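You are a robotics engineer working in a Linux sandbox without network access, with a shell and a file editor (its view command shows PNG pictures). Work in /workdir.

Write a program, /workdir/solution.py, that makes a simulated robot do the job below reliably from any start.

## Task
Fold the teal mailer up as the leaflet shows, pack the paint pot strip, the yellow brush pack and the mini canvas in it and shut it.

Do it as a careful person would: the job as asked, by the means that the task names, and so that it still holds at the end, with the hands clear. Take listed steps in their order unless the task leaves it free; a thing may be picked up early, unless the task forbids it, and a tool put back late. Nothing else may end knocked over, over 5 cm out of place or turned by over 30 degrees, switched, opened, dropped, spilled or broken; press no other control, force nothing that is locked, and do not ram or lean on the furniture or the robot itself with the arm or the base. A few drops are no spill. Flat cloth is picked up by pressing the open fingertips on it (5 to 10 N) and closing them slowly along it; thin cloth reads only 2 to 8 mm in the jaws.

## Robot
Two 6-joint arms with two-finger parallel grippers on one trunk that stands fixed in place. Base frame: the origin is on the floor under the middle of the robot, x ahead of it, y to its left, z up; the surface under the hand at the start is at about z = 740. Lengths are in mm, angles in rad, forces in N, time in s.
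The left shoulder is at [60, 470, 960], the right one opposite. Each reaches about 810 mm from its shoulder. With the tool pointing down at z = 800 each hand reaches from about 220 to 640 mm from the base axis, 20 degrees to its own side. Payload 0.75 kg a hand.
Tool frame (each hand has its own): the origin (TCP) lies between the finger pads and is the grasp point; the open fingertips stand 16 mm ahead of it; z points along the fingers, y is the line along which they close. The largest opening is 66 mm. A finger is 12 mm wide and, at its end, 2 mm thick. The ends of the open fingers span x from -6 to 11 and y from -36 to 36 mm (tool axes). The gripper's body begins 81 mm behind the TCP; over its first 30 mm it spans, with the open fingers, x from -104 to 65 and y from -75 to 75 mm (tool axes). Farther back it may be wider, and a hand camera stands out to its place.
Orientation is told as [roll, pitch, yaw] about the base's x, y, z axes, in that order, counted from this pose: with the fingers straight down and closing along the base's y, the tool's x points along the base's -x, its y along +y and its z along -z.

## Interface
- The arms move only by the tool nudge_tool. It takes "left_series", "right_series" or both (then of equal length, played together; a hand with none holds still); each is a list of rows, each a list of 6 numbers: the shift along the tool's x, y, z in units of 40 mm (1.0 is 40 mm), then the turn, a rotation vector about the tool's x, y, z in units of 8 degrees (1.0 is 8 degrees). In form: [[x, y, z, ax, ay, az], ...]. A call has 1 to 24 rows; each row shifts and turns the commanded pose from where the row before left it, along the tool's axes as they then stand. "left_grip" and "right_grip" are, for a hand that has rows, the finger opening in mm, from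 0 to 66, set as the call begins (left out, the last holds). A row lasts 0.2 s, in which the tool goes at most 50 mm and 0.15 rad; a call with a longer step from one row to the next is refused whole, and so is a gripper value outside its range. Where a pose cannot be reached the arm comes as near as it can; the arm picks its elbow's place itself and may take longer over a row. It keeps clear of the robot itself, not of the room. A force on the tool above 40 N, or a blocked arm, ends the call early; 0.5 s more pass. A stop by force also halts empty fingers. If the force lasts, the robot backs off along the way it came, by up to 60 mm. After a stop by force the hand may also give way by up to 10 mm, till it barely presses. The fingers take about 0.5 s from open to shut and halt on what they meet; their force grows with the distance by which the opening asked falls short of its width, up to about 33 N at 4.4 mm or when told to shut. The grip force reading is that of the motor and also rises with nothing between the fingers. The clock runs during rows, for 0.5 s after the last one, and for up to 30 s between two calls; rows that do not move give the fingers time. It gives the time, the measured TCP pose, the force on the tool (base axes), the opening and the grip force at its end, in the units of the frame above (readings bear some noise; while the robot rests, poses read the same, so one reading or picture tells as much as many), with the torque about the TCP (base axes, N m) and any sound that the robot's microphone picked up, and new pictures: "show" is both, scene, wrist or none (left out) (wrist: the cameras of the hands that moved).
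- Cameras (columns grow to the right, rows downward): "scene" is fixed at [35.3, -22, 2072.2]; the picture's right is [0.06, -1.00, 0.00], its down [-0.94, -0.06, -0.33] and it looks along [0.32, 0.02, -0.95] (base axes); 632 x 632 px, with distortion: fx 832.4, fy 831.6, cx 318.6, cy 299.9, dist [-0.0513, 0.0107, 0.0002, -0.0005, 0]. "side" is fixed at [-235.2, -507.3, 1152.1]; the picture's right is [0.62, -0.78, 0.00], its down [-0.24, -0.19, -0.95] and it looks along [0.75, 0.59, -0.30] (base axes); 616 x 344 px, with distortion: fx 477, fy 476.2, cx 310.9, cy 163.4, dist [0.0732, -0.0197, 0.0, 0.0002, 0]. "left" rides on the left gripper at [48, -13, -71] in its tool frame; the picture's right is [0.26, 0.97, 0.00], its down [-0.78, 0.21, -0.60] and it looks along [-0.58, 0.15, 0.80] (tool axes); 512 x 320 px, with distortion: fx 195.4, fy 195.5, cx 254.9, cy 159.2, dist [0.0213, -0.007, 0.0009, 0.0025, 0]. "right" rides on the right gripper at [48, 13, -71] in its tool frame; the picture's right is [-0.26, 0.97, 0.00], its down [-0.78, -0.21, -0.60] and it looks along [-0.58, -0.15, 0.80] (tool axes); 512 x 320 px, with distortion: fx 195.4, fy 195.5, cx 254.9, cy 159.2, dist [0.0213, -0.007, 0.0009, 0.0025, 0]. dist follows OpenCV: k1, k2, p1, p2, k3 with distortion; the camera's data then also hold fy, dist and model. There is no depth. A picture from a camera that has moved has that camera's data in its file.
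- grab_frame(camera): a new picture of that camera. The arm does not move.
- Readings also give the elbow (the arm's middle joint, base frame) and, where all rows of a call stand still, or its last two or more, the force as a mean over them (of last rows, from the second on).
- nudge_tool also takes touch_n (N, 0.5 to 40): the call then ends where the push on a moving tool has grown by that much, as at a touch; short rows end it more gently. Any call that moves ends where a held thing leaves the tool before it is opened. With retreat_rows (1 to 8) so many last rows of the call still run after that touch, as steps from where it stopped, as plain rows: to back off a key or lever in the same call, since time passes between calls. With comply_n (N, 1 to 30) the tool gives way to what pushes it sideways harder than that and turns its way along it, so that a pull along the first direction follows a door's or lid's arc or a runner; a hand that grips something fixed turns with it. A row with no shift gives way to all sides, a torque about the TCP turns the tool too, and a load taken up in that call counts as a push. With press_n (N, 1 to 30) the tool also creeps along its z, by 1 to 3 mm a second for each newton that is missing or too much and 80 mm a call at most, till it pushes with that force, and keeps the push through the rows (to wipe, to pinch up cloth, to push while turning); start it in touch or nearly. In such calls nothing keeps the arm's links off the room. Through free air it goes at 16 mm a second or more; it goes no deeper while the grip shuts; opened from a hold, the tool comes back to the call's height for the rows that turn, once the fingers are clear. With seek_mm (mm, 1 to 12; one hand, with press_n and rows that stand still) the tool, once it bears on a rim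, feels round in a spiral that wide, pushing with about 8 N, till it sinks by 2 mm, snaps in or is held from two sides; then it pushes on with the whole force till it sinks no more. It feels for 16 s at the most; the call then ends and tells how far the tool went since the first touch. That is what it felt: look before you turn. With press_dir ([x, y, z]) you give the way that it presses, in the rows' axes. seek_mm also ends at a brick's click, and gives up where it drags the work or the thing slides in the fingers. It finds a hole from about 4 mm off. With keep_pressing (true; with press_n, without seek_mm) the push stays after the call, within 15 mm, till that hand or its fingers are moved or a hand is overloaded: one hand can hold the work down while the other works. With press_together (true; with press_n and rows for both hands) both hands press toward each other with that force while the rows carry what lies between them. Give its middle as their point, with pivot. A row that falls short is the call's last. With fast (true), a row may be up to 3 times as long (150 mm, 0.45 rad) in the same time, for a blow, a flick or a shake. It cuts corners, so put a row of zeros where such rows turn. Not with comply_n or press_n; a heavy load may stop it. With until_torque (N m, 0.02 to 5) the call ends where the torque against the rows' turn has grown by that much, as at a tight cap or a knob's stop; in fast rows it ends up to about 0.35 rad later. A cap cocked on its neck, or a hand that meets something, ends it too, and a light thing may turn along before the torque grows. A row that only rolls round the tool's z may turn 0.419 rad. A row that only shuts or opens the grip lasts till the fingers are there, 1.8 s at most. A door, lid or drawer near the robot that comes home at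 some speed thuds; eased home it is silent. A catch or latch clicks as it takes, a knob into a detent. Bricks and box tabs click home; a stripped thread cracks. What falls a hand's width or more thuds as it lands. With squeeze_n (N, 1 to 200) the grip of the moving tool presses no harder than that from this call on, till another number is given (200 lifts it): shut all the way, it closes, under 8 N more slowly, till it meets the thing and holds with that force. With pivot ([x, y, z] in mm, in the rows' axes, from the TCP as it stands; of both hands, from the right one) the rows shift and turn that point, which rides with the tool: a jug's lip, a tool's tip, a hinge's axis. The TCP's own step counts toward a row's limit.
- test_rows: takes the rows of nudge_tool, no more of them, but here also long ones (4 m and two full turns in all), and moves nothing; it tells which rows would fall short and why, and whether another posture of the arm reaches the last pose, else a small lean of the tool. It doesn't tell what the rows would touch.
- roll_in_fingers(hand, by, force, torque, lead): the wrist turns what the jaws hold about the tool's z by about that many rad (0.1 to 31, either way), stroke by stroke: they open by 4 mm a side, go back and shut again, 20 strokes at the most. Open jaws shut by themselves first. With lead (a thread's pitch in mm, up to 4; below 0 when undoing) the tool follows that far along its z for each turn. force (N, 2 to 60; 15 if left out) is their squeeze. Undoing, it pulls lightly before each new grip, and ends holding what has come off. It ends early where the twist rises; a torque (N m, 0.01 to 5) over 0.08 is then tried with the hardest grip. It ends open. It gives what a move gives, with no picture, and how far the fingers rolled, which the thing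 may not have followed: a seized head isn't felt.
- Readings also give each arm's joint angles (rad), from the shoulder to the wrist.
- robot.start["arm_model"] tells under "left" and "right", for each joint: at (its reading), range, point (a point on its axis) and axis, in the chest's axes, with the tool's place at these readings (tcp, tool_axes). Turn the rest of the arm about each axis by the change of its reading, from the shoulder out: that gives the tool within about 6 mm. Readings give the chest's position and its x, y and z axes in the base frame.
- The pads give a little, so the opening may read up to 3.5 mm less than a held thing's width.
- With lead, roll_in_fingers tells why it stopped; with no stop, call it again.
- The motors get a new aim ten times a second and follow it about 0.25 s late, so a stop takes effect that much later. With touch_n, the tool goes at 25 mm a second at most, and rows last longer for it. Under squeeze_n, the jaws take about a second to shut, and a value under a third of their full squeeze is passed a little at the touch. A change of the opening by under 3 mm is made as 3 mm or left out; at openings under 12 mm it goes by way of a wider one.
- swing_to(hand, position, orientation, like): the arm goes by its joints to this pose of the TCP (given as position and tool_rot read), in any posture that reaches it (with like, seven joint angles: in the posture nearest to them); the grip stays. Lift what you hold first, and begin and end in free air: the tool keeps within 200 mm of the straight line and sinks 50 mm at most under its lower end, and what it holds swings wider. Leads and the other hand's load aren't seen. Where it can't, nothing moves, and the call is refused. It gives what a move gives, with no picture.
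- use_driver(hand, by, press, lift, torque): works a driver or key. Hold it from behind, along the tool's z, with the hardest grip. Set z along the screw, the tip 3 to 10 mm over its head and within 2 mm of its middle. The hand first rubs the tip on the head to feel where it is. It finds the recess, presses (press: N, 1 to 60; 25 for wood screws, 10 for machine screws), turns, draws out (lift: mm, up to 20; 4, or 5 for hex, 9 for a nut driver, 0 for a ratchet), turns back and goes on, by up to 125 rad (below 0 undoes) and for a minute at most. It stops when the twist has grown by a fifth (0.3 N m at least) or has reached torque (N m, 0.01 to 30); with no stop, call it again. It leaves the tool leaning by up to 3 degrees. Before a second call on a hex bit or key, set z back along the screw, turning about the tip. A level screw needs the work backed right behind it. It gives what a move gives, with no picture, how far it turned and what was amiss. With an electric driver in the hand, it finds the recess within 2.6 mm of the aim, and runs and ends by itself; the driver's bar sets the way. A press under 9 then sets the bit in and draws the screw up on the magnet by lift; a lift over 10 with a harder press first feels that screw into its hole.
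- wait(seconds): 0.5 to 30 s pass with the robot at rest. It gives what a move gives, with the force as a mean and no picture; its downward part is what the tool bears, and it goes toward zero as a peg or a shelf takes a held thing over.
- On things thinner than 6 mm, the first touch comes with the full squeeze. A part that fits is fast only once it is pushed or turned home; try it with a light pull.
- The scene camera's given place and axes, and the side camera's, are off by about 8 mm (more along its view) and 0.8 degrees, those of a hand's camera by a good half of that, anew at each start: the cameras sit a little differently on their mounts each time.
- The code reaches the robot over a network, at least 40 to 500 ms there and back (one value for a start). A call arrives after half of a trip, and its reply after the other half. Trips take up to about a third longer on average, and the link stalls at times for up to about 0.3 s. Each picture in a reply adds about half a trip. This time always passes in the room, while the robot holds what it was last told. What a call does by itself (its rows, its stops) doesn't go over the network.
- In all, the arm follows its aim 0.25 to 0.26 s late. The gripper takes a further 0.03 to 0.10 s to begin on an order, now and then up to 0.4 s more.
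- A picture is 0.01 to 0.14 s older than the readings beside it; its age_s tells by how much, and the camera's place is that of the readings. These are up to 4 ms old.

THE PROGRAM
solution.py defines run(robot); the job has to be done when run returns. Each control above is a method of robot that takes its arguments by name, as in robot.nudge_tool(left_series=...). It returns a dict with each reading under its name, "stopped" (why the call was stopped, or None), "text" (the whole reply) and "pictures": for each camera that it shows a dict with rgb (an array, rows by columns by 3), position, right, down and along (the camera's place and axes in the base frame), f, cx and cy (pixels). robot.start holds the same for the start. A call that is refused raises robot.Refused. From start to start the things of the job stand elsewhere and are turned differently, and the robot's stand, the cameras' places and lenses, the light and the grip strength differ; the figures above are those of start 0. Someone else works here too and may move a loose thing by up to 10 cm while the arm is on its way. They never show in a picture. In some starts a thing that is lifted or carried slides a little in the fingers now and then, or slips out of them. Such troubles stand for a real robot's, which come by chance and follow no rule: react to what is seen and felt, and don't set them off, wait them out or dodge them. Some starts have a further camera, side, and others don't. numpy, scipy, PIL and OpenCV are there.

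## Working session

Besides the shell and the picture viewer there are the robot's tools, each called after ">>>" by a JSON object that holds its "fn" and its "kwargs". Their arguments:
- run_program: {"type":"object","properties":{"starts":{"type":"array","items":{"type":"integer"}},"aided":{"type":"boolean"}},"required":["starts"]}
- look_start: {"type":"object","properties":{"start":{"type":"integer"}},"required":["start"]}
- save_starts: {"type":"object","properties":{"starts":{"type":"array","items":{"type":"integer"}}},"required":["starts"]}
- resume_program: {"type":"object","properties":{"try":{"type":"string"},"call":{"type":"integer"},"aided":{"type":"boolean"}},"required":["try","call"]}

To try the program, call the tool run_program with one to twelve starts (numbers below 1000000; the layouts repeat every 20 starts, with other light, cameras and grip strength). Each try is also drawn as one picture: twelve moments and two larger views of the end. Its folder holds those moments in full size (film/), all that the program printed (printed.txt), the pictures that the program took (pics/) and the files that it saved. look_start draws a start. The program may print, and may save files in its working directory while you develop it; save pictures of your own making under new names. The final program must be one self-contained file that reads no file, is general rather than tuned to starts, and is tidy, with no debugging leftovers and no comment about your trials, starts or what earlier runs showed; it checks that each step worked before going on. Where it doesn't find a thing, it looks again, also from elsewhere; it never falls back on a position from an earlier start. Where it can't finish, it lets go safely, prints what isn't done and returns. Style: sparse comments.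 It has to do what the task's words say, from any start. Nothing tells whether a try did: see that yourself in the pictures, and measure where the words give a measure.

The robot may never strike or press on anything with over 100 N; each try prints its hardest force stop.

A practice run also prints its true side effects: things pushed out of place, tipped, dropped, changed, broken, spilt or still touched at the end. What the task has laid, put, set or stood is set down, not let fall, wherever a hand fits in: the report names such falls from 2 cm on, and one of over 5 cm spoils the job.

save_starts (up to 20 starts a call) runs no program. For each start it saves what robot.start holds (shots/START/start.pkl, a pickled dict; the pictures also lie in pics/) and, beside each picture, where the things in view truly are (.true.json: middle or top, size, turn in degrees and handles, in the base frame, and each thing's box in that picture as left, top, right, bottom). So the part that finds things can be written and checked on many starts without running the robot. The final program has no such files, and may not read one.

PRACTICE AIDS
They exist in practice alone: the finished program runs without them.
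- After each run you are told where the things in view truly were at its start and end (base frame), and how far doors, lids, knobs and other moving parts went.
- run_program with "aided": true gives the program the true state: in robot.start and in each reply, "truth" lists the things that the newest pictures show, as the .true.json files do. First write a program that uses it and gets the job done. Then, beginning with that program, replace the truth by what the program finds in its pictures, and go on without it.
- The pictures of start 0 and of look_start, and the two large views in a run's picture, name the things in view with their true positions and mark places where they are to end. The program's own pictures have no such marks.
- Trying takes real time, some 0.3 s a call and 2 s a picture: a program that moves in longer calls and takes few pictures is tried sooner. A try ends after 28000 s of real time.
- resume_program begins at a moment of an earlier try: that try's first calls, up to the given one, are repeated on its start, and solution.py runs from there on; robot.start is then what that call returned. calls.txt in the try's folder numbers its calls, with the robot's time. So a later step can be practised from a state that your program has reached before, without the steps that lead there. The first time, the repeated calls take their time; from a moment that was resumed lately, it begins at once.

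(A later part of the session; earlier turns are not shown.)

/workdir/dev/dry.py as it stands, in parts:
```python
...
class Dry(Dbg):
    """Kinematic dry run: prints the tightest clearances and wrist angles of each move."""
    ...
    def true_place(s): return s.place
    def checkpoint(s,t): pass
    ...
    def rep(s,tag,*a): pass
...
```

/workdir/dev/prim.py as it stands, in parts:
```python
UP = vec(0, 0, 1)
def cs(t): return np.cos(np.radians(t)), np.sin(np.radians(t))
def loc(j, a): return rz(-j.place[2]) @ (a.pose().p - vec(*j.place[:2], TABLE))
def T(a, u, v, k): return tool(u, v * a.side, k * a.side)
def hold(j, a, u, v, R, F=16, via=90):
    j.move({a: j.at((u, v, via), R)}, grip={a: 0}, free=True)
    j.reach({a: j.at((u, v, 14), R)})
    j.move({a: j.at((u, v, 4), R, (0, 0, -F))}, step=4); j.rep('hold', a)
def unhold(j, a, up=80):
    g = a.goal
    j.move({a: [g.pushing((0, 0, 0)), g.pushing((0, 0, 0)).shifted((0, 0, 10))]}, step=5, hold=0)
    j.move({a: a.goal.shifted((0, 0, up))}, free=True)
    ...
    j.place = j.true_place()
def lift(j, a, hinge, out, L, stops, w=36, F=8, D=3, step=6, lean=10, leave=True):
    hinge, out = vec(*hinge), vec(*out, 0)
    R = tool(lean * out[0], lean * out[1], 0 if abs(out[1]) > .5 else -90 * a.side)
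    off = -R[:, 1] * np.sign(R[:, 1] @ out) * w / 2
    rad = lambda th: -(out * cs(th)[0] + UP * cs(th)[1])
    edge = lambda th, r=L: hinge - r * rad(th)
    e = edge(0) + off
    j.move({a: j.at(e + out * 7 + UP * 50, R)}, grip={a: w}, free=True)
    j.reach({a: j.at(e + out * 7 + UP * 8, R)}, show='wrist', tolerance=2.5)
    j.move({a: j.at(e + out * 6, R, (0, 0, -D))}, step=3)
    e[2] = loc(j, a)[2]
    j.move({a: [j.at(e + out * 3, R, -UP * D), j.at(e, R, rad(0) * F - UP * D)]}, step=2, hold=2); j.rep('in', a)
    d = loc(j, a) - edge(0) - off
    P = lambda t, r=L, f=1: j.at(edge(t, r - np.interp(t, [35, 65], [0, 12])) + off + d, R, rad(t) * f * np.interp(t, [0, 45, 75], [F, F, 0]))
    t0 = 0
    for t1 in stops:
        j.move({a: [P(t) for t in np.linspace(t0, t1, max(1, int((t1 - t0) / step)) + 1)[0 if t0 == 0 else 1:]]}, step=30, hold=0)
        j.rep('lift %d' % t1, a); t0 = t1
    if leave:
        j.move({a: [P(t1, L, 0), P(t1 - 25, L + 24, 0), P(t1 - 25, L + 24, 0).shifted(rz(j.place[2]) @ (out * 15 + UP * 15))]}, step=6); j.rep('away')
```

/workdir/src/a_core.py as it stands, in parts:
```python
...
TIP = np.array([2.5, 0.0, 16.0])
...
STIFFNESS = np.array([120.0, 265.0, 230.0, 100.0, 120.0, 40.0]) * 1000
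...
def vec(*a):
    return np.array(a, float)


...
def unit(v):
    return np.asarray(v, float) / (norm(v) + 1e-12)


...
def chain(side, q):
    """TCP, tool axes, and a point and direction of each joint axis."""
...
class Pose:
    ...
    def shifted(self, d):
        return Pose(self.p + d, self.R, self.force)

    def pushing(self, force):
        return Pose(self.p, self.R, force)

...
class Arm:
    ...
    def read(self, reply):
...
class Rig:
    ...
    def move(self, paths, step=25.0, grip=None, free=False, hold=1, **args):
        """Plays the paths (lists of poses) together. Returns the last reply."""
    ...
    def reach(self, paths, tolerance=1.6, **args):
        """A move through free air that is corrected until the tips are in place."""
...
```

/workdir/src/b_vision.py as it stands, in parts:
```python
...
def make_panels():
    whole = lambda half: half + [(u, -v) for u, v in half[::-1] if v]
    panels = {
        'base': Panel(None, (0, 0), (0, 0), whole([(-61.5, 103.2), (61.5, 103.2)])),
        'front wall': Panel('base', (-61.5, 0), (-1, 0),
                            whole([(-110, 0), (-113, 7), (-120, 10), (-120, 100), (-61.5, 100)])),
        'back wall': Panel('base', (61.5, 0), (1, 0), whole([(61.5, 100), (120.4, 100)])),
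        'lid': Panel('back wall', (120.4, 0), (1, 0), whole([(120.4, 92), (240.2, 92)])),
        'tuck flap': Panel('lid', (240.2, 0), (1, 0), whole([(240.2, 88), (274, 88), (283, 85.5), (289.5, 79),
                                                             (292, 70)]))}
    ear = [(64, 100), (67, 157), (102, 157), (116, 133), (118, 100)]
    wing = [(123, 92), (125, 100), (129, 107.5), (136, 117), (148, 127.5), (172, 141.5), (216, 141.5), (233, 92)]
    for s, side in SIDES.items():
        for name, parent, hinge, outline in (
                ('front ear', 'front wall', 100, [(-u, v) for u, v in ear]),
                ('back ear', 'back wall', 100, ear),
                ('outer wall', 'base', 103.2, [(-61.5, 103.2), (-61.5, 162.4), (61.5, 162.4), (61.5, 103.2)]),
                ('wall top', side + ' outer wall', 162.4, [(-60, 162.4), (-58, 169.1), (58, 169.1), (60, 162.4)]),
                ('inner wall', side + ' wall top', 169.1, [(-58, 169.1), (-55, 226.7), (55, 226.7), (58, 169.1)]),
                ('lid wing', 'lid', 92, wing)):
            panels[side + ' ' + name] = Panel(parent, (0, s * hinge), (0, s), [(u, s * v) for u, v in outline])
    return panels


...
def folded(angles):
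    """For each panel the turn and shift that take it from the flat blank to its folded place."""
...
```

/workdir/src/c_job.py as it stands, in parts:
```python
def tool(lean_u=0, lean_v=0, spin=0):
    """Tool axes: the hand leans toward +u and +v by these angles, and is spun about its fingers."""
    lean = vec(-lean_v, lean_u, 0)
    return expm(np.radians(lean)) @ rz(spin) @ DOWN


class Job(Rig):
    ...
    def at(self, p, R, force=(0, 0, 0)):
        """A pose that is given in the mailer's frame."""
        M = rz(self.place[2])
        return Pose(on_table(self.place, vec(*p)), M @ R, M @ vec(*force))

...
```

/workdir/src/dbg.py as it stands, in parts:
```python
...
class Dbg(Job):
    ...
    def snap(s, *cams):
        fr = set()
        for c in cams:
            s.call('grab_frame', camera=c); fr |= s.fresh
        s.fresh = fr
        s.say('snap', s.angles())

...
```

```bash
cd /workdir; cat > tmp/t2.py <<'EOF'
import sys; A=sys.argv[1:]; sys.argv=sys.argv[:1]; __name__='x'
exec(open('/workdir/dev/dry.py').read())
np.set_printoptions(precision=2)
Lg={r['n']:r for r in pickle.load(open('runs/%s/log.pkl'%A[0],'rb'))}
j=Dry((0,0,0)); a=getattr(j,A[1])
for n in range(int(A[2]),int(A[3])+1):
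    l=Lg[n][A[1]]; a.cal=l['cal']; q=l['q']
    p,R,pts,ax=chain(a.side,q); J=np.cross(ax,p+R@TIP-pts)
    tau=STIFFNESS*(l['aim']-q); W=1/(STIFFNESS*np.radians([.15,.25,.2,.1,.1,.15]))
    F=np.linalg.lstsq(J*W[:,None],tau*W,rcond=None)[0]
    # felt wrench -> joint torque
    tf=-(np.cross(ax,p-pts)@l['felt']+ax@np.array(l['mom'])*1000)/1000
    print(n,'q',np.degrees(q),'way',l['way'].astype(int),'\n   aim-q',np.degrees(l['aim']-q),'cmd-q',np.degrees(l['cmd']-q),'tau felt',tf,'F',F,'ff',l['goal'][2])
EOF
python3 tmp/t2.py 019_start16 left 65 76
```

```text
65 q [35.35 49.9  60.3   5.65 63.72 29.45] way [ 1  1 -1 -1  1  1] 
   aim-q [-0.1   0.22 -0.31  0.22  0.24 -0.16] cmd-q [ 0.33 -0.32 -1.39  0.13  0.29  0.36] tau felt [-0.48 -0.56 -1.9  -0.09 -1.4   0.01] F [-1.74  1.02  1.89] ff [0. 0. 0.]
66 q [35.28 54.48 60.23  6.4  59.87 28.19] way [ 1  1  1  1 -1 -1] 
   aim-q [-0.04 -0.43  0.67 -0.12 -0.66  0.21] cmd-q [ 0.36 -0.9   0.29  0.   -0.7  -0.05] tau felt [ 0.11  0.77  0.09  0.03 -0.27 -0.06] F [ 4.72 -3.11 -4.6 ] ff [0. 0. 0.]
67 q [35.33 55.08 60.18  6.25 59.27 28.25] way [ 1  1 -1 -1 -1 -1] 
   aim-q [-0.01  0.29  0.69  0.04 -0.74  0.1 ] cmd-q [ 0.37 -0.3  -0.44  0.03 -0.9  -0.08] tau felt [ 0.14  2.78 -0.51 -0.01 -1.7  -0.14] F [ 5.63 -4.51 -9.24] ff [ 0.  0. -3.]
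68 q [35.9  55.66 58.97  6.15 59.3  29.38] way [ 1  1 -1  1 -1  1] 
   aim-q [ 1.87  0.09 -0.12  0.81 -0.44 -0.28] cmd-q [ 2.25 -0.5  -1.25  0.89 -0.6   0.22] tau felt [ 2.41  0.33 -2.85  0.9  -2.57 -0.02] F [-0.29 -8.62 -2.89] ff [ 0.08 -9.   -3.  ]
69 q [36.08 55.08 57.55  5.59 61.79 30.22] way [ 1 -1 -1 -1  1  1] 
   aim-q [ 1.88 -0.44  0.12  1.09 -0.59 -0.37] cmd-q [ 2.26 -2.66 -1.02  1.06 -0.51  0.13] tau felt [ 3.04 -3.48 -2.75  1.12 -0.91  0.06] F [-0.07 -9.54 -0.99] ff [ 0.07 -8.46 -3.08]
70 q [36.19 55.12 56.52  5.53 63.01 30.58] way [ 1  1 -1 -1  1  1] 
   aim-q [ 1.93 -0.51  0.14  0.93 -0.44 -0.17] cmd-q [ 2.32 -1.1  -1.    0.91 -0.36  0.33] tau felt [ 2.66 -1.67 -2.38  1.   -1.38  0.06] F [-1.14 -8.4  -0.14] ff [ 0.07 -7.79 -4.5 ]
71 q [36.46 55.12 55.24  5.36 64.48 31.22] way [ 1  1 -1 -1  1  1] 
   aim-q [ 2.01  0.12 -0.46  0.84 -0.36  0.01] cmd-q [ 2.39 -0.48 -1.6   0.81 -0.28  0.51] tau felt [ 2.34 -0.88 -3.06  0.91 -2.37  0.04] F [-1.1  -8.41 -0.92] ff [ 0.06 -6.89 -5.79]
72 q [36.47 56.36 52.47  5.01 66.6  32.3 ] way [ 1  1 -1 -1  1  1] 
   aim-q [ 2.23  0.02 -0.3   0.82 -0.85 -0.09] cmd-q [ 2.62 -0.59 -1.45  0.79 -0.77  0.41] tau felt [ 3.23 -1.37 -4.11  1.24 -3.25  0.02] F [  2.21 -11.62  -3.94] ff [ 0.04 -4.82 -5.75]
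73 q [36.52 57.76 49.13  4.63 68.52 33.03] way [ 1  1 -1 -1  1  1] 
   aim-q [ 2.3  -0.22  0.21  0.83 -1.27  0.08] cmd-q [ 2.68 -0.83 -0.94  0.8  -1.19  0.58] tau felt [ 2.77 -0.44 -3.36  1.09 -3.13  0.03] F [  4.95 -13.92  -6.85] ff [ 0.02 -2.25 -3.9 ]
74 q [37.28 58.72 44.87  4.25 70.76 34.34] way [ 1  1 -1 -1  1  1] 
   aim-q [ 1.84  0.11  0.44  0.84 -1.44 -0.1 ] cmd-q [ 2.22 -0.51 -0.72  0.81 -1.36  0.4 ] tau felt [ 2.57  1.3  -2.24  0.94 -3.1   0.04] F [  7.07 -14.25  -9.69] ff [0. 0. 0.]
75 q [38.88 60.01 40.4   4.18 72.02 35.48] way [ 1  1 -1 -1  1  1] 
   aim-q [ 0.99  0.81  0.71  0.73 -0.62 -0.14] cmd-q [ 1.37  0.18 -0.45  0.7  -0.54  0.36] tau felt [ 0.97  3.43 -0.2   0.4  -2.16  0.06] F [ 2.65 -7.85 -9.76] ff [0. 0. 0.]
76 q [36.85 50.94 53.89  5.21 68.78 31.85] way [-1 -1  1  1 -1 -1] 
   aim-q [-0.25 -0.15  0.36  0.2   0.01 -0.32] cmd-q [-0.38 -2.37  0.07  0.28 -0.15 -0.5 ] tau felt [-0.27  0.4   2.12 -0.21  1.81 -0.06] F [-0.29  0.44 -0.03] ff [0. 0. 0.]
```

```bash
cd /workdir; python3 - <<'EOF'
s=open('dev/prim.py').read()
s=s[:s.index('def lift(')]
s=s.replace("def hold(j, a, u, v, R, F=16, via=90):\n    j.move({a: j.at((u, v, via), R)}, grip={a: 0}","def hold(j, a, u, v, R, F=16, via=90, w=0):\n    j.move({a: j.at((u, v, via), R)}, grip={a: w}")
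s+='''
def on(name, angles, u, v, z=1.35):
    R, t = folded(angles)[name]; return R @ vec(u, v, z) + t
def sweep(j, a, path, stops, f=0., step=5, tag='', gain=.5, fmax=16, **k):
    """path(t) -> p, R, force; adds a force along the path that makes up for the lag"""
    way = lambda t: unit(path(t + .5)[0] - path(t - .5)[0])
    f0 = 0
    for t0, t1 in zip(stops, stops[1:]):
        ts = np.linspace(t0, t1, max(1, int(abs(t1 - t0) / step)) + 1)
        ps = []
        for i, t in enumerate(ts):
            p, R, F = path(t); ps.append(j.at(p, R, F + way(t) * (f0 + (f - f0) * i / (len(ts) - 1))))
        j.move({a: ps[1:]}, step=30, hold=0, **k)
        lag = (path(t1)[0] - loc(j, a)) @ way(t1)
        j.rep('%s %d f %.1f lag %.1f' % (tag, t1, f, lag), a)
        f0, f = f, np.clip(f + gain * lag, 0, fmax)
    return f0
def peel(j, a, hinge, out, L, stops, w=36, F=8, D=3, lean=10, f=2):
    hinge, out = vec(*hinge), vec(*out, 0)
    R = tool(lean * out[0], lean * out[1], 0 if abs(out[1]) > .5 else -90 * a.side)
    off = -R[:, 1] * np.sign(R[:, 1] @ out) * w / 2
    rad = lambda th: -(out * cs(th)[0] + UP * cs(th)[1])
    edge = lambda th, r=L: hinge - r * rad(th)
    e = edge(0) + off
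    j.move({a: j.at(e + out * 7 + UP * 50, R)}, grip={a: w}, free=True)
    j.reach({a: j.at(e + out * 7 + UP * 8, R)}, show='wrist', tolerance=2.5)
    j.move({a: j.at(e + out * 6, R, (0, 0, -D))}, step=3)
    e[2] = loc(j, a)[2]
    j.move({a: [j.at(e + out * 3, R, -UP * D), j.at(e, R, rad(0) * F - UP * D)]}, step=2, hold=2); j.rep('in', a)
    d = loc(j, a) - edge(0) - off
    return sweep(j, a, lambda t: (edge(t) + off + d, R, rad(t) * F), stops, f=f, step=4, tag='peel', gain=.4)
'''
open('dev/prim.py','w').write(s)
EOF
cat > dev/x6.py <<'EOF'
def experiment(j):
    L, R = j.arms
    hold(j, R, 165, -50, T(R, -15, 25, -20), 20)
    f = peel(j, L, (180, 92, 1.35), (0, 1), 49.5, [0, 15, 30, 45, 60, 75])
    V = T(L, 0, 5, 0)
    j.move({L: [j.at((180, 92 + 13 - 18, 52), V, (0, -f, 0)), j.at((180, 92 + 2 - 18, 40), V, (0, -f, 0)), j.at((180, 92 + 2 - 18, 25), V, (0, -f, 0))]}, step=5); j.rep('dive', L)
    V = T(L, 0, 0, 0)
    j.move({L: j.at((180, 92, 22), V, (0, -f, 0))}, step=4, grip={L: 0}, hold=3); j.rep('pinch', L)
    unhold(j, R)
    j.place = j.true_place()
    hold(j, R, -20, -60, T(R, -10, 0, -90), 26, w=50)
    j.checkpoint('wing')
    p = loc(j, L); print(p)
    path = lambda t: (on('lid', {'back wall': t, 'lid': .12 * t}, p[0], p[1], p[2]), T(L, -.45 * t, 0, 0), vec(0, -f, 0))
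    sweep(j, L, path, [0, 15, 30, 45, 60, 75, 90], f=2, tag='back', show='wrist')
    j.snap('scene')
    sweep(j, L, path, [90, 45], f=0, tag='back', show='wrist')
    j.move({L: L.goal.pushing((0, 0, 0))}, grip={L: 60}, hold=3); j.rep('open', L)
    j.move({L: L.goal.shifted((-50, 40, 60))}, step=10); j.snap('scene')
    j.checkpoint('b1')
EOF
dev/mk x6 runs/014_start16/state_A.txt; python3 dev/dry.py "[(327,0,0)]"
```

```text
[180.  92.  22.]
25 sweep 703 L.rail/R.d405 3 
done (327, 0, 0) 30
```

>>> {"fn": "resume_program", "kwargs": {"try": "014_start16", "call": 59, "aided": true}}

```text
start 16: the program ran to its end; ended at 195 s after 32 calls; force stops 0; side effects: kit box is still touched; picture: runs/020_start16/film.png
truly, at the start (base frame, mm): teal mailer middle [350.0, -20.0, 741.0], turned -93.0 degrees; paint pot strip middle [442.0, 382.0, 749.0], turned 10.0 degrees; teal mailer inside top [354.0, -20.0, 743.0], turned -93.0 degrees; yellow brush pack middle [593.0, -249.0, 748.0], turned 50.0 degrees; mini canvas middle [454.0, -358.0, 748.0], turned 92.0 degrees; teal mailer left wall top middle [360.0, 146.0, 741.0], turned to 0.0 degrees (shut 90.0, open 0.0); teal mailer left inner wall middle [362.0, 178.0, 741.0], turned to 0.0 degrees (shut 90.0, open 0.0); teal mailer left outer wall middle [358.0, 113.0, 741.0], turned to 0.0 degrees (shut 90.0, open 0.0); teal mailer left back ear middle [447.0, 102.0, 741.0], turned to 0.0 degrees (shut 90.0, open 0.0); teal mailer left front ear middle [268.0, 112.0, 741.0], turned to -0.0 degrees (shut 90.0, open 0.0); teal mailer left lid wing middle [538.0, 83.0, 741.0], turned to 0.0 degrees (shut 90.0, open 0.0); teal mailer back wall middle [441.0, -25.0, 741.0], turned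 to -0.0 degrees (shut 90.0, open 0.0); teal mailer right wall top middle [341.0, -185.0, 741.0], turned to 0.0 degrees (shut 90.0, open 0.0); teal mailer right inner wall middle [339.0, -218.0, 741.0], turned to 0.0 degrees (shut 90.0, open 0.0); teal mailer right outer wall middle [343.0, -153.0, 741.0], turned to 0.0 degrees (shut 90.0, open 0.0); teal mailer right back ear middle [433.0, -152.0, 741.0], turned to 0.0 degrees (shut 90.0, open 0.0)
truly, at the end (base frame, mm): teal mailer middle [327.0, -4.0, 741.0], turned -90.0 degrees; paint pot strip middle [442.0, 382.0, 749.0], turned 10.0 degrees; teal mailer inside top [331.0, -4.0, 743.0], turned -90.0 degrees; yellow brush pack middle [593.0, -249.0, 748.0], turned 50.0 degrees; mini canvas middle [454.0, -358.0, 748.0], turned 92.0 degrees; teal mailer right outer wall middle [327.0, -137.0, 742.0], turned to 0.1 degrees (shut 90.0, open 0.0); teal mailer front wall middle [236.0, -4.0, 742.0], turned to 0.2 degrees (shut 90.0, open 0.0); teal mailer right front ear middle [237.0, -131.0, 742.0], turned to 0.0 degrees (shut 90.0, open 0.0); teal mailer right wall top middle [327.0, -170.0, 742.0], turned to -0.0 degrees (shut 90.0, open 0.0); teal mailer back wall middle [418.0, -4.0, 742.0], turned to -0.0 degrees (shut 90.0, open 0.0); teal mailer right back ear middle [416.0, -131.0, 742.0], turned to 0.2 degrees (shut 90.0, open 0.0); teal mailer right inner wall middle [327.0, -202.0, 742.0], turned to 0.0 degrees (shut 90.0, open 0.0); teal mailer left back ear middle [416.0, 124.0, 742.0], turned to 0.1 degrees (shut 90.0, open 0.0); teal mailer left outer wall middle [326.0, 129.0, 742.0], turned to 0.1 degrees (shut 90.0, open 0.0); teal mailer left wall top middle [326.0, 162.0, 742.0], turned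 to -0.1 degrees (shut 90.0, open 0.0); teal mailer left lid wing middle [508.0, 106.0, 755.0], turned to 38.6 degrees (shut 90.0, open 0.0)
truly, parts that move: teal mailer left wall top turns from 90 (shut) to 0 (open) degrees: 0 at the start, -0.1 to 0 on the way, -0.1 at the end; teal mailer left inner wall turns from 90 (shut) to 0 (open) degrees: 0 at the start, 0 to 0 on the way, -0 at the end; teal mailer left outer wall turns from 90 (shut) to 0 (open) degrees: 0 at the start, 0 to 0.1 on the way, 0.1 at the end; teal mailer left back ear turns from 90 (shut) to 0 (open) degrees: 0 at the start, 0 to 0.1 on the way, 0.1 at the end; teal mailer left front ear turns from 90 (shut) to 0 (open) degrees: -0 at the start, -0 to -0 on the way, 0 at the end; teal mailer left lid wing turns from 90 (shut) to 0 (open) degrees: 0 at the start, 0 to 78.5 on the way, 38.6 at the end; teal mailer back wall turns from 90 (shut) to 0 (open) degrees: -0 at the start, -0.1 to -0 on the way, -0 at the end; teal mailer right wall top turns from 90 (shut) to 0 (open) degrees: 0 at the start, 0 to 0 on the way, -0 at the end
63 hold R [164.1 -51.8   6.6] e[-0.9 -1.8  2.6] F[-9 -9 31] w0 | box [-0.   0.1 -0. ] t0 z1 
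67 in L [179.5 122.8   6. ] e[-0.5 -1.   0.2] F[-7 10  5] w37 | box [0.1 0.2 0. ] t0 z1 
68 peel 15 f 2.0 lag 3.0 L [179.5 121.8  15.8] e[ 0.1  0.6 -2.9] F[ 0  6 -4] w37 | box [-0.1  0.3 -0. ] t0 z1 llw=12
69 peel 30 f 3.2 lag 3.6 L [179.7 118.2  27.7] e[ 0.2  2.1 -3. ] F[-1  6 -3] w37 | box [-0.1  0.3 -0. ] t0 z1 llw=27
70 peel 45 f 4.6 lag 3.0 L [179.9 110.7  39.1] e[ 0.5  2.4 -1.8] F[-7 12  3] w38 | box [-0.1  0.3 -0. ] t0 z1 llw=42
71 peel 60 f 5.8 lag -5.2 L [179.4  93.9  52. ] e[-0.  -4.1  3.2] F[-6  9  6] w37 | box [-0.1  0.3 -0. ] t0 z1 llw=67
72 peel 75 f 3.8 lag -1.9 L [179.7  84.6  55.4] e[ 0.2 -1.5  1.6] F[-6  8  8] w36 | box [-0.1  0.3 -0. ] t0 z1 llw=78
73 dive L [175.4  67.6  26.9] e[-4.6 -8.4  1.9] F[-1  0  1] w36 | box [-0.1  0.3 -0. ] t0 z1 llw=39
74 pinch L [177.2  83.6  25.2] e[-2.8 -8.4  3.2] F[-6  6  1] w0 | box [-0.1  0.3 -0. ] t0 z1 llw=39
80 hold R [-20.6 -63.1   7.7] e[-0.6 -3.1  3.7] F[-2 -5 36] w49 | box [0. 0. 0.] t0 z0 llw=39
80 checkpoint wing
[176.   81.2  24.4]
81 back 15 f 2.0 lag -6.7 L [160.   70.9  59.7] e[ -4.9 -10.3   4.9] F[ 6 -7 -2] w0 | box [0. 0. 0.] t0 z0 llw=39
82 back 30 f 0.0 lag -4.8 L [141.3  72.1  83. ] e[-4.7 -9.1  2.1] F[ 5 -6 -1] w0 | box [0. 0. 0.] t0 z0 llw=39
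83 back 45 f 0.0 lag -4.1 L [117.6  71.9 103.3] e[-3.2 -9.3  2.7] F[ 4 -6 -1] w0 | box [0. 0. 0.] t0 z0 llw=39
84 back 60 f 0.0 lag -3.3 L [ 88.5  74.8 115.4] e[-2.7 -6.4  2.9] F[ 4 -5 -1] w0 | box [0. 0. 0.] t0 z0 llw=39
85 back 75 f 0.0 lag -3.3 L [ 56.2  73.1 119.3] e[-3.4 -8.1  3.4] F[ 3 -5 -2] w0 | box [0. 0. 0.] t0 z0 llw=39
86 back 90 f 0.0 lag -0.8 L [ 26.   74.  115.1] e[-2.4 -7.1  4.6] F[ 4 -4 -2] w0 | box [0.5 0.  0.1] t0 z0 
87 snap box [0.5 0.  0.1] t0 z0 
88 back 45 f 0.0 lag -4.7 L [117.3  74.4 104. ] e[-3.5 -6.8  3.4] F[-4  5  0] w0 | box [0. 0. 0.] t0 z0 llw=39
89 open L [120.7  81.7 100.2] e[-0.1  0.5 -0.3] F[-1  1  1] w60 | box [1. 0. 0.] t0 z0 llw=39
91 snap box [1. 0. 0.] t0 z0 llw=39
91 checkpoint b1
```

```bash
cd /workdir; python3 - <<'EOF'
s=open('dev/prim.py').read()
s=s.replace("    return sweep(j, a, lambda t: (edge(t) + off + d, R, rad(t) * F), stops, f=f, step=4, tag='peel', gain=.4)\n",
"""    sweep(j, a, lambda t: (edge(t) + off + d, R, rad(t) * F), stops, f=f, step=4, tag='peel', gain=.3)
    t = stops[-1]
    j.move({a: [j.at(edge(t - 15, L + 2) + off, R), j.at(edge(t - 25, L + 16) + off, R), j.at(edge(t - 25, L + 30) + off + UP * 10, R)]}, step=6); j.rep('off')
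""")
open('dev/prim.py','w').write(s)
EOF
cat > dev/x6.py <<'EOF'
def experiment(j):
    L, R = j.arms
    hold(j, R, 165, -50, T(R, -15, 25, -20), 20)
    peel(j, L, (180, 92, 1.35), (0, 1), 49.5, [0, 15, 35, 55, 78])
    W = lambda t, r: vec(182, 92 + r * cs(t)[0], 1.35 + r * cs(t)[1])
    j.reach({L: [j.at(W(48, 75), T(L, 0, 38, 0)), j.at(W(48, 55), T(L, 0, 38, 0))]}, grip={L: 30})
    j.reach({L: j.at(W(48, 24), T(L, 0, 38, 0))}, step=8); j.rep('round', L)
    j.move({L: L.goal}, grip={L: 0}, hold=4); j.rep('pinch', L)
    f = sweep(j, L, lambda t: (W(t, 24), T(L, 0, 90 - t, 0), vec(0, 0, 0)), [50, 70, 88], f=3, tag='wing')
    unhold(j, R)
    j.place = j.true_place()
    hold(j, R, -20, -60, T(R, -10, 12, -90), 26, w=50)
    j.checkpoint('wing')
    p = loc(j, L); print(p)
    path = lambda t: (on('lid', {'back wall': t, 'lid': .12 * t}, p[0], p[1], p[2]), T(L, -.45 * t, 0, 0), vec(0, 0, 0))
    sweep(j, L, path, [0, 15, 30, 45, 60, 75, 90], f=2, tag='back', show='wrist')
    j.snap('scene')
    sweep(j, L, path, [90, 45], f=0, tag='back', show='wrist')
    j.move({L: L.goal.pushing((0, 0, 0))}, grip={L: 60}, hold=3); j.rep('open', L)
    j.move({L: L.goal.shifted((-50, 40, 60))}, step=10); j.snap('scene')
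    j.checkpoint('b1')
EOF
dev/mk x6 runs/014_start16/state_A.txt; python3 dev/dry.py "[(327,0,0)]"
```

```text
[182.   92.8  25.3]
27 sweep 703 L.rail/R.d405 10 
28 sweep 703 L.rail/R.d405 3 
30 sweep 703 L.rail/R.d405 10 
done (327, 0, 0) 33
```

>>> {"fn": "resume_program", "kwargs": {"try": "014_start16", "call": 59, "aided": true}}

```text
start 16: the program ran to its end; ended at 204 s after 36 calls; force stops 1, the hardest at 41 N; side effects: none; picture: runs/021_start16/film.png
truly, at the start (base frame, mm): teal mailer middle [350.0, -20.0, 741.0], turned -93.0 degrees; paint pot strip middle [442.0, 382.0, 749.0], turned 10.0 degrees; teal mailer inside top [354.0, -20.0, 743.0], turned -93.0 degrees; yellow brush pack middle [593.0, -249.0, 748.0], turned 50.0 degrees; mini canvas middle [454.0, -358.0, 748.0], turned 92.0 degrees; teal mailer left wall top middle [360.0, 146.0, 741.0], turned to 0.0 degrees (shut 90.0, open 0.0); teal mailer left inner wall middle [362.0, 178.0, 741.0], turned to 0.0 degrees (shut 90.0, open 0.0); teal mailer left outer wall middle [358.0, 113.0, 741.0], turned to 0.0 degrees (shut 90.0, open 0.0); teal mailer left back ear middle [447.0, 102.0, 741.0], turned to 0.0 degrees (shut 90.0, open 0.0); teal mailer left front ear middle [268.0, 112.0, 741.0], turned to -0.0 degrees (shut 90.0, open 0.0); teal mailer left lid wing middle [538.0, 83.0, 741.0], turned to 0.0 degrees (shut 90.0, open 0.0); teal mailer back wall middle [441.0, -25.0, 741.0], turned to -0.0 degrees (shut 90.0, open 0.0); teal mailer right wall top middle [341.0, -185.0, 741.0], turned to 0.0 degrees (shut 90.0, open 0.0); teal mailer right inner wall middle [339.0, -218.0, 741.0], turned to 0.0 degrees (shut 90.0, open 0.0); teal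 mailer right outer wall middle [343.0, -153.0, 741.0], turned to 0.0 degrees (shut 90.0, open 0.0); teal mailer right back ear middle [433.0, -152.0, 741.0], turned to 0.0 degrees (shut 90.0, open 0.0)
truly, at the end (base frame, mm): teal mailer middle [297.0, -10.0, 741.0], turned -90.0 degrees; paint pot strip middle [442.0, 382.0, 749.0], turned 10.0 degrees; teal mailer inside top [301.0, -10.0, 743.0], turned -90.0 degrees; yellow brush pack middle [593.0, -249.0, 748.0], turned 50.0 degrees; mini canvas middle [454.0, -358.0, 748.0], turned 92.0 degrees; teal mailer right outer wall middle [297.0, -143.0, 742.0], turned to 0.6 degrees (shut 90.0, open 0.0); teal mailer back wall middle [387.0, -10.0, 750.0], turned to 17.6 degrees (shut 90.0, open 0.0); teal mailer right back ear middle [386.0, -137.0, 750.0], turned to 0.9 degrees (shut 90.0, open 0.0); teal mailer right wall top middle [297.0, -175.0, 742.0], turned to 0.4 degrees (shut 90.0, open 0.0); teal mailer front wall middle [207.0, -10.0, 742.0], turned to 1.2 degrees (shut 90.0, open 0.0); teal mailer right front ear middle [208.0, -137.0, 743.0], turned to 1.3 degrees (shut 90.0, open 0.0); teal mailer right inner wall middle [297.0, -208.0, 743.0], turned to 0.3 degrees (shut 90.0, open 0.0); teal mailer left lid wing middle [468.0, 96.0, 795.0], turned to 50.4 degrees (shut 90.0, open 0.0); teal mailer left back ear middle [386.0, 118.0, 750.0], turned to 0.1 degrees (shut 90.0, open 0.0); teal mailer lid middle [472.0, -10.0, 778.0], turned to 1.0 degrees (shut 90.0, open 0.0); teal mailer right lid wing middle [473.0, -123.0, 779.0], turned to 0.6 degrees (shut 90.0, open 0.0)
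truly, parts that move: teal mailer left wall top turns from 90 (shut) to 0 (open) degrees: 0 at the start, -0.1 to 0 on the way, -0.1 at the end; teal mailer left inner wall turns from 90 (shut) to 0 (open) degrees: 0 at the start, 0 to 0 on the way, -0 at the end; teal mailer left outer wall turns from 90 (shut) to 0 (open) degrees: 0 at the start, 0 to 0.1 on the way, 0.1 at the end; teal mailer left back ear turns from 90 (shut) to 0 (open) degrees: 0 at the start, 0 to 0.1 on the way, 0.1 at the end; teal mailer left front ear turns from 90 (shut) to 0 (open) degrees: -0 at the start, -0 to -0 on the way, -0 at the end; teal mailer left lid wing turns from 90 (shut) to 0 (open) degrees: 0 at the start, 0 to 87.4 on the way, 50.4 at the end; teal mailer back wall turns from 90 (shut) to 0 (open) degrees: -0 at the start, -0.1 to 47 on the way, 17.6 at the end; teal mailer right wall top turns from 90 (shut) to 0 (open) degrees: 0 at the start, 0 to 0.4 on the way, 0.4 at the end
68 peel 15 f 2.0 lag 2.5 L [179.2 122.2  16.2] e[-0.1  0.6 -2.4] F[ 0  5 -4] w37 | box [-0.1  0.3 -0. ] t0 z1 llw=12
69 peel 35 f 2.7 lag 7.4 L [179.5 118.3  28. ] e[ 0.2  4.  -6.2] F[-5  9  1] w37 | box [-0.1  0.3 -0. ] t0 z1 llw=27
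70 peel 55 f 5.0 lag -4.1 L [179.5  99.2  49.3] e[ 0.2 -2.9  2.9] F[-8 11  6] w37 | box [-0.1  0.3 -0. ] t0 z1 llw=60
71 peel 78 f 3.7 lag -1.8 L [179.3  82.5  55.8] e[ 0.  -1.6  1.6] F[-6  8  9] w36 | box [-0.1  0.3 -0. ] t0 z1 llw=81
72 off box [ 0.9  0.3 -0. ] t0 z1 llw=40
76 round L [182.  109.2  18.8] e[-0.   1.2 -0.4] F[-4  3  2] w30 | box [ 0.9  0.3 -0. ] t0 z1 llw=40
77 pinch L [182.3 107.   20.3] e[ 0.3 -1.1  1.2] F[-1  2  6] w2 | box [ 0.9  0.3 -0. ] t0 z1 llw=50
78 wing 70 f 3.0 lag -0.5 L [182.6  99.9  24.5] e[ 0.6 -0.3  0.6] F[-8  7  2] w2 | box [ 0.9  1.3 -0. ] t0 z1 llw=70
79 wing 88 f 2.8 lag 0.5 L [182.4  93.4  26.1] e[0.4 0.5 0.7] F[-8  8  0] w2 | box [ 0.9  1.3 -0. ] t0 z1 llw=87
84 STOP stopped in row 7 (right hand): the force on the tool passed its limit at 41 N (the readings are from after the stop); the commanded pose is now the measured one | 
84 hold R [-20.9 -62.2   8.8] e[0. 0. 0.] F[0 0 4] w50 | box [0. 0. 0.] t0 z1 llw=87
84 checkpoint wing
[180.2  93.6  27.1]
85 back 15 f 2.0 lag -1.0 L [173.2  97.4  62.3] e[5.  3.8 3.8] F[ 9 -7 -3] w2 | box [-1.  2.  1.] t6 z11 bw=2 fw=6 llw=87 lid=-2 rfe=2 row=3
86 back 30 f 1.5 lag 5.3 L [159.5 103.8  89.2] e[11.4 10.3  3.9] F[ 9 -5 -2] w2 | box [-5.1  4.9  3. ] t10 z17 bw=6 fw=9 llw=86 lid=-2 rfe=4 row=4
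87 back 45 f 4.2 lag 11.1 L [137.8 108.6 112. ] e[16.3 15.   6.5] F[ 9 -2 -2] w2 | box [-10.1   6.8   6. ] t11 z20 bw=14 fw=10 llw=85 lid=4 rfe=5 row=5
88 back 60 f 9.7 lag 12.9 L [105.5 109.1 125.4] e[15.1 15.5  7.9] F[8 1 1] w2 | box [-15.1   7.7   8. ] t8 z15 bw=32 fw=5 llw=84 lid=8 rfe=5 row=5
89 back 75 f 16.0 lag -13.4 L [ 44.1  89.2 119.3] e[-13.4  -4.3  -1.1] F[ 5 -4  0] w3 | box [-51.7 -18.9  10. ] t4 z7 bw=47 llw=79 lid=10 rfe=3 row=4
90 back 90 f 9.3 lag -9.3 L [ 15.1  88.9 114.4] e[-9.9 -4.7  0.2] F[ 2 -4  0] w3 | box [-71.6 -24.3  11. ] t2 z3 bw=47 fw=2 llw=79 lid=15
91 snap box [-71.6 -24.3  11. ] t2 z3 bw=47 fw=2 llw=79 lid=15
92 back 45 f 0.0 lag -2.0 L [120.3  96.3 107.6] e[-1.1  2.7  2.1] F[-5  6  0] w2 | box [-23.1   3.6   2. ] t5 z12 bw=28 fw=2 llw=85 lid=4 rfe=3 row=2
93 open L [123.5  96.9 109.5] e[2.1 3.4 4. ] F[-4  5  0] w60 | box [-26.   -2.5   1. ] t0 z0 bw=18 llw=50
95 snap box [-26.   -2.5   1. ] t0 z0 bw=18 llw=50
95 checkpoint b1
```

```bash
cd /workdir; python3 - <<'EOF'
s=open('dev/prim.py').read()
s=s.replace("    j.move({a: j.at((u, v, 4), R, (0, 0, -F))}, step=4); j.rep('hold', a)",
"    j.move({a: j.at((u, v, 3 + w / 2 * abs(R[2, 1])), R, (0, 0, -4))}, step=4)\n    j.move({a: j.at(loc(j, a), R, (0, 0, -F))}, step=4); j.rep('hold', a)")
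open('dev/prim.py','w').write(s)
EOF
sed -i 's/T(R, -10, 12, -90), 26, w=50/T(R, 0, 15, -90), 21, w=50/' dev/x6.py; dev/mk x6 runs/014_start16/state_A.txt; python3 dev/dry.py "[(327,0,0)]"
```

```text
[182.   92.8  25.3]
29 sweep 704 L.rail/R.d405 12 
30 sweep 704 L.rail/R.d405 10 
32 sweep 704 L.rail/R.d405 12 
done (327, 0, 0) 35
```

>>> {"fn": "resume_program", "kwargs": {"try": "014_start16", "call": 59, "aided": true}}

```text
start 16: the program ran to its end; ended at 211 s after 42 calls; force stops 0; side effects: kit box is still touched; picture: runs/022_start16/film.png
truly, at the start (base frame, mm): teal mailer middle [350.0, -20.0, 741.0], turned -93.0 degrees; paint pot strip middle [442.0, 382.0, 749.0], turned 10.0 degrees; teal mailer inside top [354.0, -20.0, 743.0], turned -93.0 degrees; yellow brush pack middle [593.0, -249.0, 748.0], turned 50.0 degrees; mini canvas middle [454.0, -358.0, 748.0], turned 92.0 degrees; teal mailer left wall top middle [360.0, 146.0, 741.0], turned to 0.0 degrees (shut 90.0, open 0.0); teal mailer left inner wall middle [362.0, 178.0, 741.0], turned to 0.0 degrees (shut 90.0, open 0.0); teal mailer left outer wall middle [358.0, 113.0, 741.0], turned to 0.0 degrees (shut 90.0, open 0.0); teal mailer left back ear middle [447.0, 102.0, 741.0], turned to 0.0 degrees (shut 90.0, open 0.0); teal mailer left front ear middle [268.0, 112.0, 741.0], turned to -0.0 degrees (shut 90.0, open 0.0); teal mailer left lid wing middle [538.0, 83.0, 741.0], turned to 0.0 degrees (shut 90.0, open 0.0); teal mailer back wall middle [441.0, -25.0, 741.0], turned to -0.0 degrees (shut 90.0, open 0.0); teal mailer right wall top middle [341.0, -185.0, 741.0], turned to 0.0 degrees (shut 90.0, open 0.0); teal mailer right inner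 wall middle [339.0, -218.0, 741.0], turned to 0.0 degrees (shut 90.0, open 0.0); teal mailer right outer wall middle [343.0, -153.0, 741.0], turned to 0.0 degrees (shut 90.0, open 0.0); teal mailer right back ear middle [433.0, -152.0, 741.0], turned to 0.0 degrees (shut 90.0, open 0.0)
truly, at the end (base frame, mm): teal mailer middle [322.0, -5.0, 741.0], turned -90.0 degrees; paint pot strip middle [442.0, 382.0, 749.0], turned 10.0 degrees; teal mailer inside top [326.0, -5.0, 743.0], turned -90.0 degrees; yellow brush pack middle [593.0, -249.0, 748.0], turned 50.0 degrees; mini canvas middle [454.0, -358.0, 748.0], turned 92.0 degrees; teal mailer right outer wall middle [322.0, -138.0, 742.0], turned to 0.4 degrees (shut 90.0, open 0.0); teal mailer front wall middle [231.0, -5.0, 742.0], turned to 0.2 degrees (shut 90.0, open 0.0); teal mailer right front ear middle [232.0, -132.0, 742.0], turned to 0.3 degrees (shut 90.0, open 0.0); teal mailer right wall top middle [322.0, -171.0, 742.0], turned to -0.0 degrees (shut 90.0, open 0.0); teal mailer left lid wing middle [462.0, 101.0, 834.0], turned to 51.4 degrees (shut 90.0, open 0.0); teal mailer back wall middle [406.0, -5.0, 761.0], turned to 41.3 degrees (shut 90.0, open 0.0); teal mailer right back ear middle [405.0, -132.0, 760.0], turned to 0.2 degrees (shut 90.0, open 0.0); teal mailer right inner wall middle [322.0, -203.0, 742.0], turned to 0.0 degrees (shut 90.0, open 0.0); teal mailer left back ear middle [404.0, 123.0, 760.0], turned to 0.1 degrees (shut 90.0, open 0.0); teal mailer lid middle [472.0, -5.0, 821.0], turned to 0.8 degrees (shut 90.0, open 0.0); teal mailer right lid wing middle [473.0, -118.0, 822.0], turned to 0.3 degrees (shut 90.0, open 0.0)
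truly, parts that move: teal mailer left wall top turns from 90 (shut) to 0 (open) degrees: 0 at the start, -0.1 to 0 on the way, -0.1 at the end; teal mailer left inner wall turns from 90 (shut) to 0 (open) degrees: 0 at the start, 0 to 0 on the way, -0 at the end; teal mailer left outer wall turns from 90 (shut) to 0 (open) degrees: 0 at the start, 0 to 0.1 on the way, 0.1 at the end; teal mailer left back ear turns from 90 (shut) to 0 (open) degrees: 0 at the start, 0 to 0.1 on the way, 0.1 at the end; teal mailer left front ear turns from 90 (shut) to 0 (open) degrees: -0 at the start, -0 to -0 on the way, -0 at the end; teal mailer left lid wing turns from 90 (shut) to 0 (open) degrees: 0 at the start, 0 to 89.2 on the way, 51.4 at the end; teal mailer back wall turns from 90 (shut) to 0 (open) degrees: -0 at the start, -0.1 to 92.9 on the way, 41.3 at the end; teal mailer right wall top turns from 90 (shut) to 0 (open) degrees: 0 at the start, 0 to 0 on the way, -0 at the end
64 hold R [164.7 -49.4   6.9] e[ 0.1 -0.4  0.2] F[ 1 -1 19] w0 | box [0.4 0.3 0.1] t0 z1 
70 in L [179.3 123.2   5.9] e[-0.7 -0.6  0.1] F[-9 12  5] w38 | box [0.4 0.3 0.1] t0 z1 
71 peel 15 f 2.0 lag 3.0 L [179.4 122.6  15.9] e[ 0.1  1.1 -2.8] F[-2  5 -5] w37 | box [ 0.9  0.3 -0. ] t0 z1 llw=12
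72 peel 35 f 2.9 lag 3.4 L [179.8 116.4  31.8] e[ 0.5  2.2 -2.5] F[-8 12  2] w37 | box [ 0.9  1.3 -0. ] t0 z1 llw=31
73 peel 55 f 3.9 lag -0.5 L [179.9 102.1  47.4] e[0.6 0.1 1. ] F[-8 11  7] w37 | box [ 0.9  1.3 -0. ] t0 z1 llw=56
74 peel 78 f 3.8 lag -1.3 L [180.   82.9  55.8] e[ 0.8 -1.1  1.4] F[-6  8  8] w36 | box [ 0.9  1.3 -0. ] t0 z1 llw=81
75 off box [ 0.9  1.3 -0. ] t0 z1 llw=39
81 round L [183.  108.   19.6] e[ 1.  -0.   0.4] F[0 1 2] w30 | box [ 0.9  1.3 -0. ] t0 z1 llw=39
82 pinch L [182.8 106.7  20.4] e[ 0.8 -1.4  1.2] F[1 1 5] w2 | box [ 0.9  1.3 -0. ] t0 z1 llw=49
83 wing 70 f 3.0 lag -0.7 L [182.7  99.8  24.8] e[ 0.7 -0.4  0.9] F[-7  7  0] w2 | box [ 0.9  1.3 -0. ] t0 z1 llw=70
84 wing 88 f 2.7 lag 0.2 L [182.6  93.1  25.9] e[0.6 0.2 0.6] F[-5  7  0] w2 | box [ 0.9  1.3 -0. ] t0 z1 llw=87
90 hold R [-20.5 -61.1   5.2] e[ 0.3 -0.2  0.1] F[ 0 -3 24] w49 | box [1. 0. 0.] t0 z0 llw=87
90 checkpoint wing
[181.9  93.5  26.7]
91 back 15 f 2.0 lag 2.3 L [169.9  94.3  56.1] e[-0.   0.9 -2.6] F[ 8 -9 -6] w2 | box [-0.  1.  1.] t0 z1 bw=15 llw=88
92 back 30 f 3.1 lag 3.4 L [150.8  95.4  82.3] e[ 1.1  2.  -3.7] F[ 8 -6 -6] w2 | box [-1.  1.  1.] t0 z1 bw=30 llw=88
93 back 45 f 4.8 lag 2.5 L [124.   96.  103.6] e[ 1.2  2.5 -3. ] F[ 8 -5 -6] w2 | box [-1.  1.  1.] t0 z1 bw=46 llw=88
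94 back 60 f 6.1 lag 2.4 L [ 93.2  96.1 116.5] e[ 1.8  2.7 -2.4] F[ 7 -5 -4] w2 | box [-2.  1.  1.] t0 z0 bw=61 llw=88
95 back 75 f 7.3 lag 0.0 L [ 58.   95.7 121.4] e[ 0.1  2.2 -0.7] F[ 6 -3 -2] w2 | box [-2.  1.  2.] t0 z0 bw=78 llw=88
96 back 90 f 7.3 lag 0.4 L [ 25.5  95.4 116. ] e[0.4 1.9 0.1] F[ 6 -5  0] w2 | box [-2.  1.  2.] t0 z0 bw=93 llw=87
97 snap box [-2.  1.  2.] t0 z0 bw=93 llw=87
98 back 45 f 0.0 lag -1.5 L [119.6  95.6 103.8] e[-3.3  2.2 -2.8] F[-7  8  0] w2 | box [-1.  1.  1.] t0 z0 bw=44 llw=89 lid=7
99 open L [122.2  93.7 106.3] e[-0.6  0.2 -0.3] F[-5  5  0] w60 | box [-1.  1.  1.] t0 z0 bw=44 llw=56
101 snap box [-1.  1.  1.] t0 z0 bw=41 llw=51
101 checkpoint b1
```

```bash
cd /workdir; cat > dev/x8.py <<'EOF'
def experiment(j):
    L, R = j.arms
    unhold(j, R, 30)
    hold(j, R, -40, -70, T(R, -15, 25, -90), 21, w=36, via=40)
    p = loc(j, L)
    lid = lambda t: -max(0, t - 85) * .85
    path = lambda t: (on('lid', {'back wall': t, 'lid': lid(t)}, p[0], p[1], p[2]), T(L, -.45 * min(t, 90), 0, 0), vec(0, 0, 0))
    sweep(j, L, path, [0, 20, 40, 60, 80, 95, 110, 125, 140, 155, 165], f=2, tag='back', show='wrist', fmax=12)
    j.snap('scene')
    sweep(j, L, path, [165, 140, 110, 95], f=0, tag='back', show='wrist', fmax=0)
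    j.move({L: L.goal.pushing((0, 0, 0))}, grip={L: 60}, hold=3); j.rep('open', L)
    j.move({L: L.goal.shifted((-50, 40, 60))}, step=10); j.snap('scene')
    j.checkpoint('b2')
EOF
dev/mk x8 runs/022_start16/state_wing.txt
```

```text
(no output)
```

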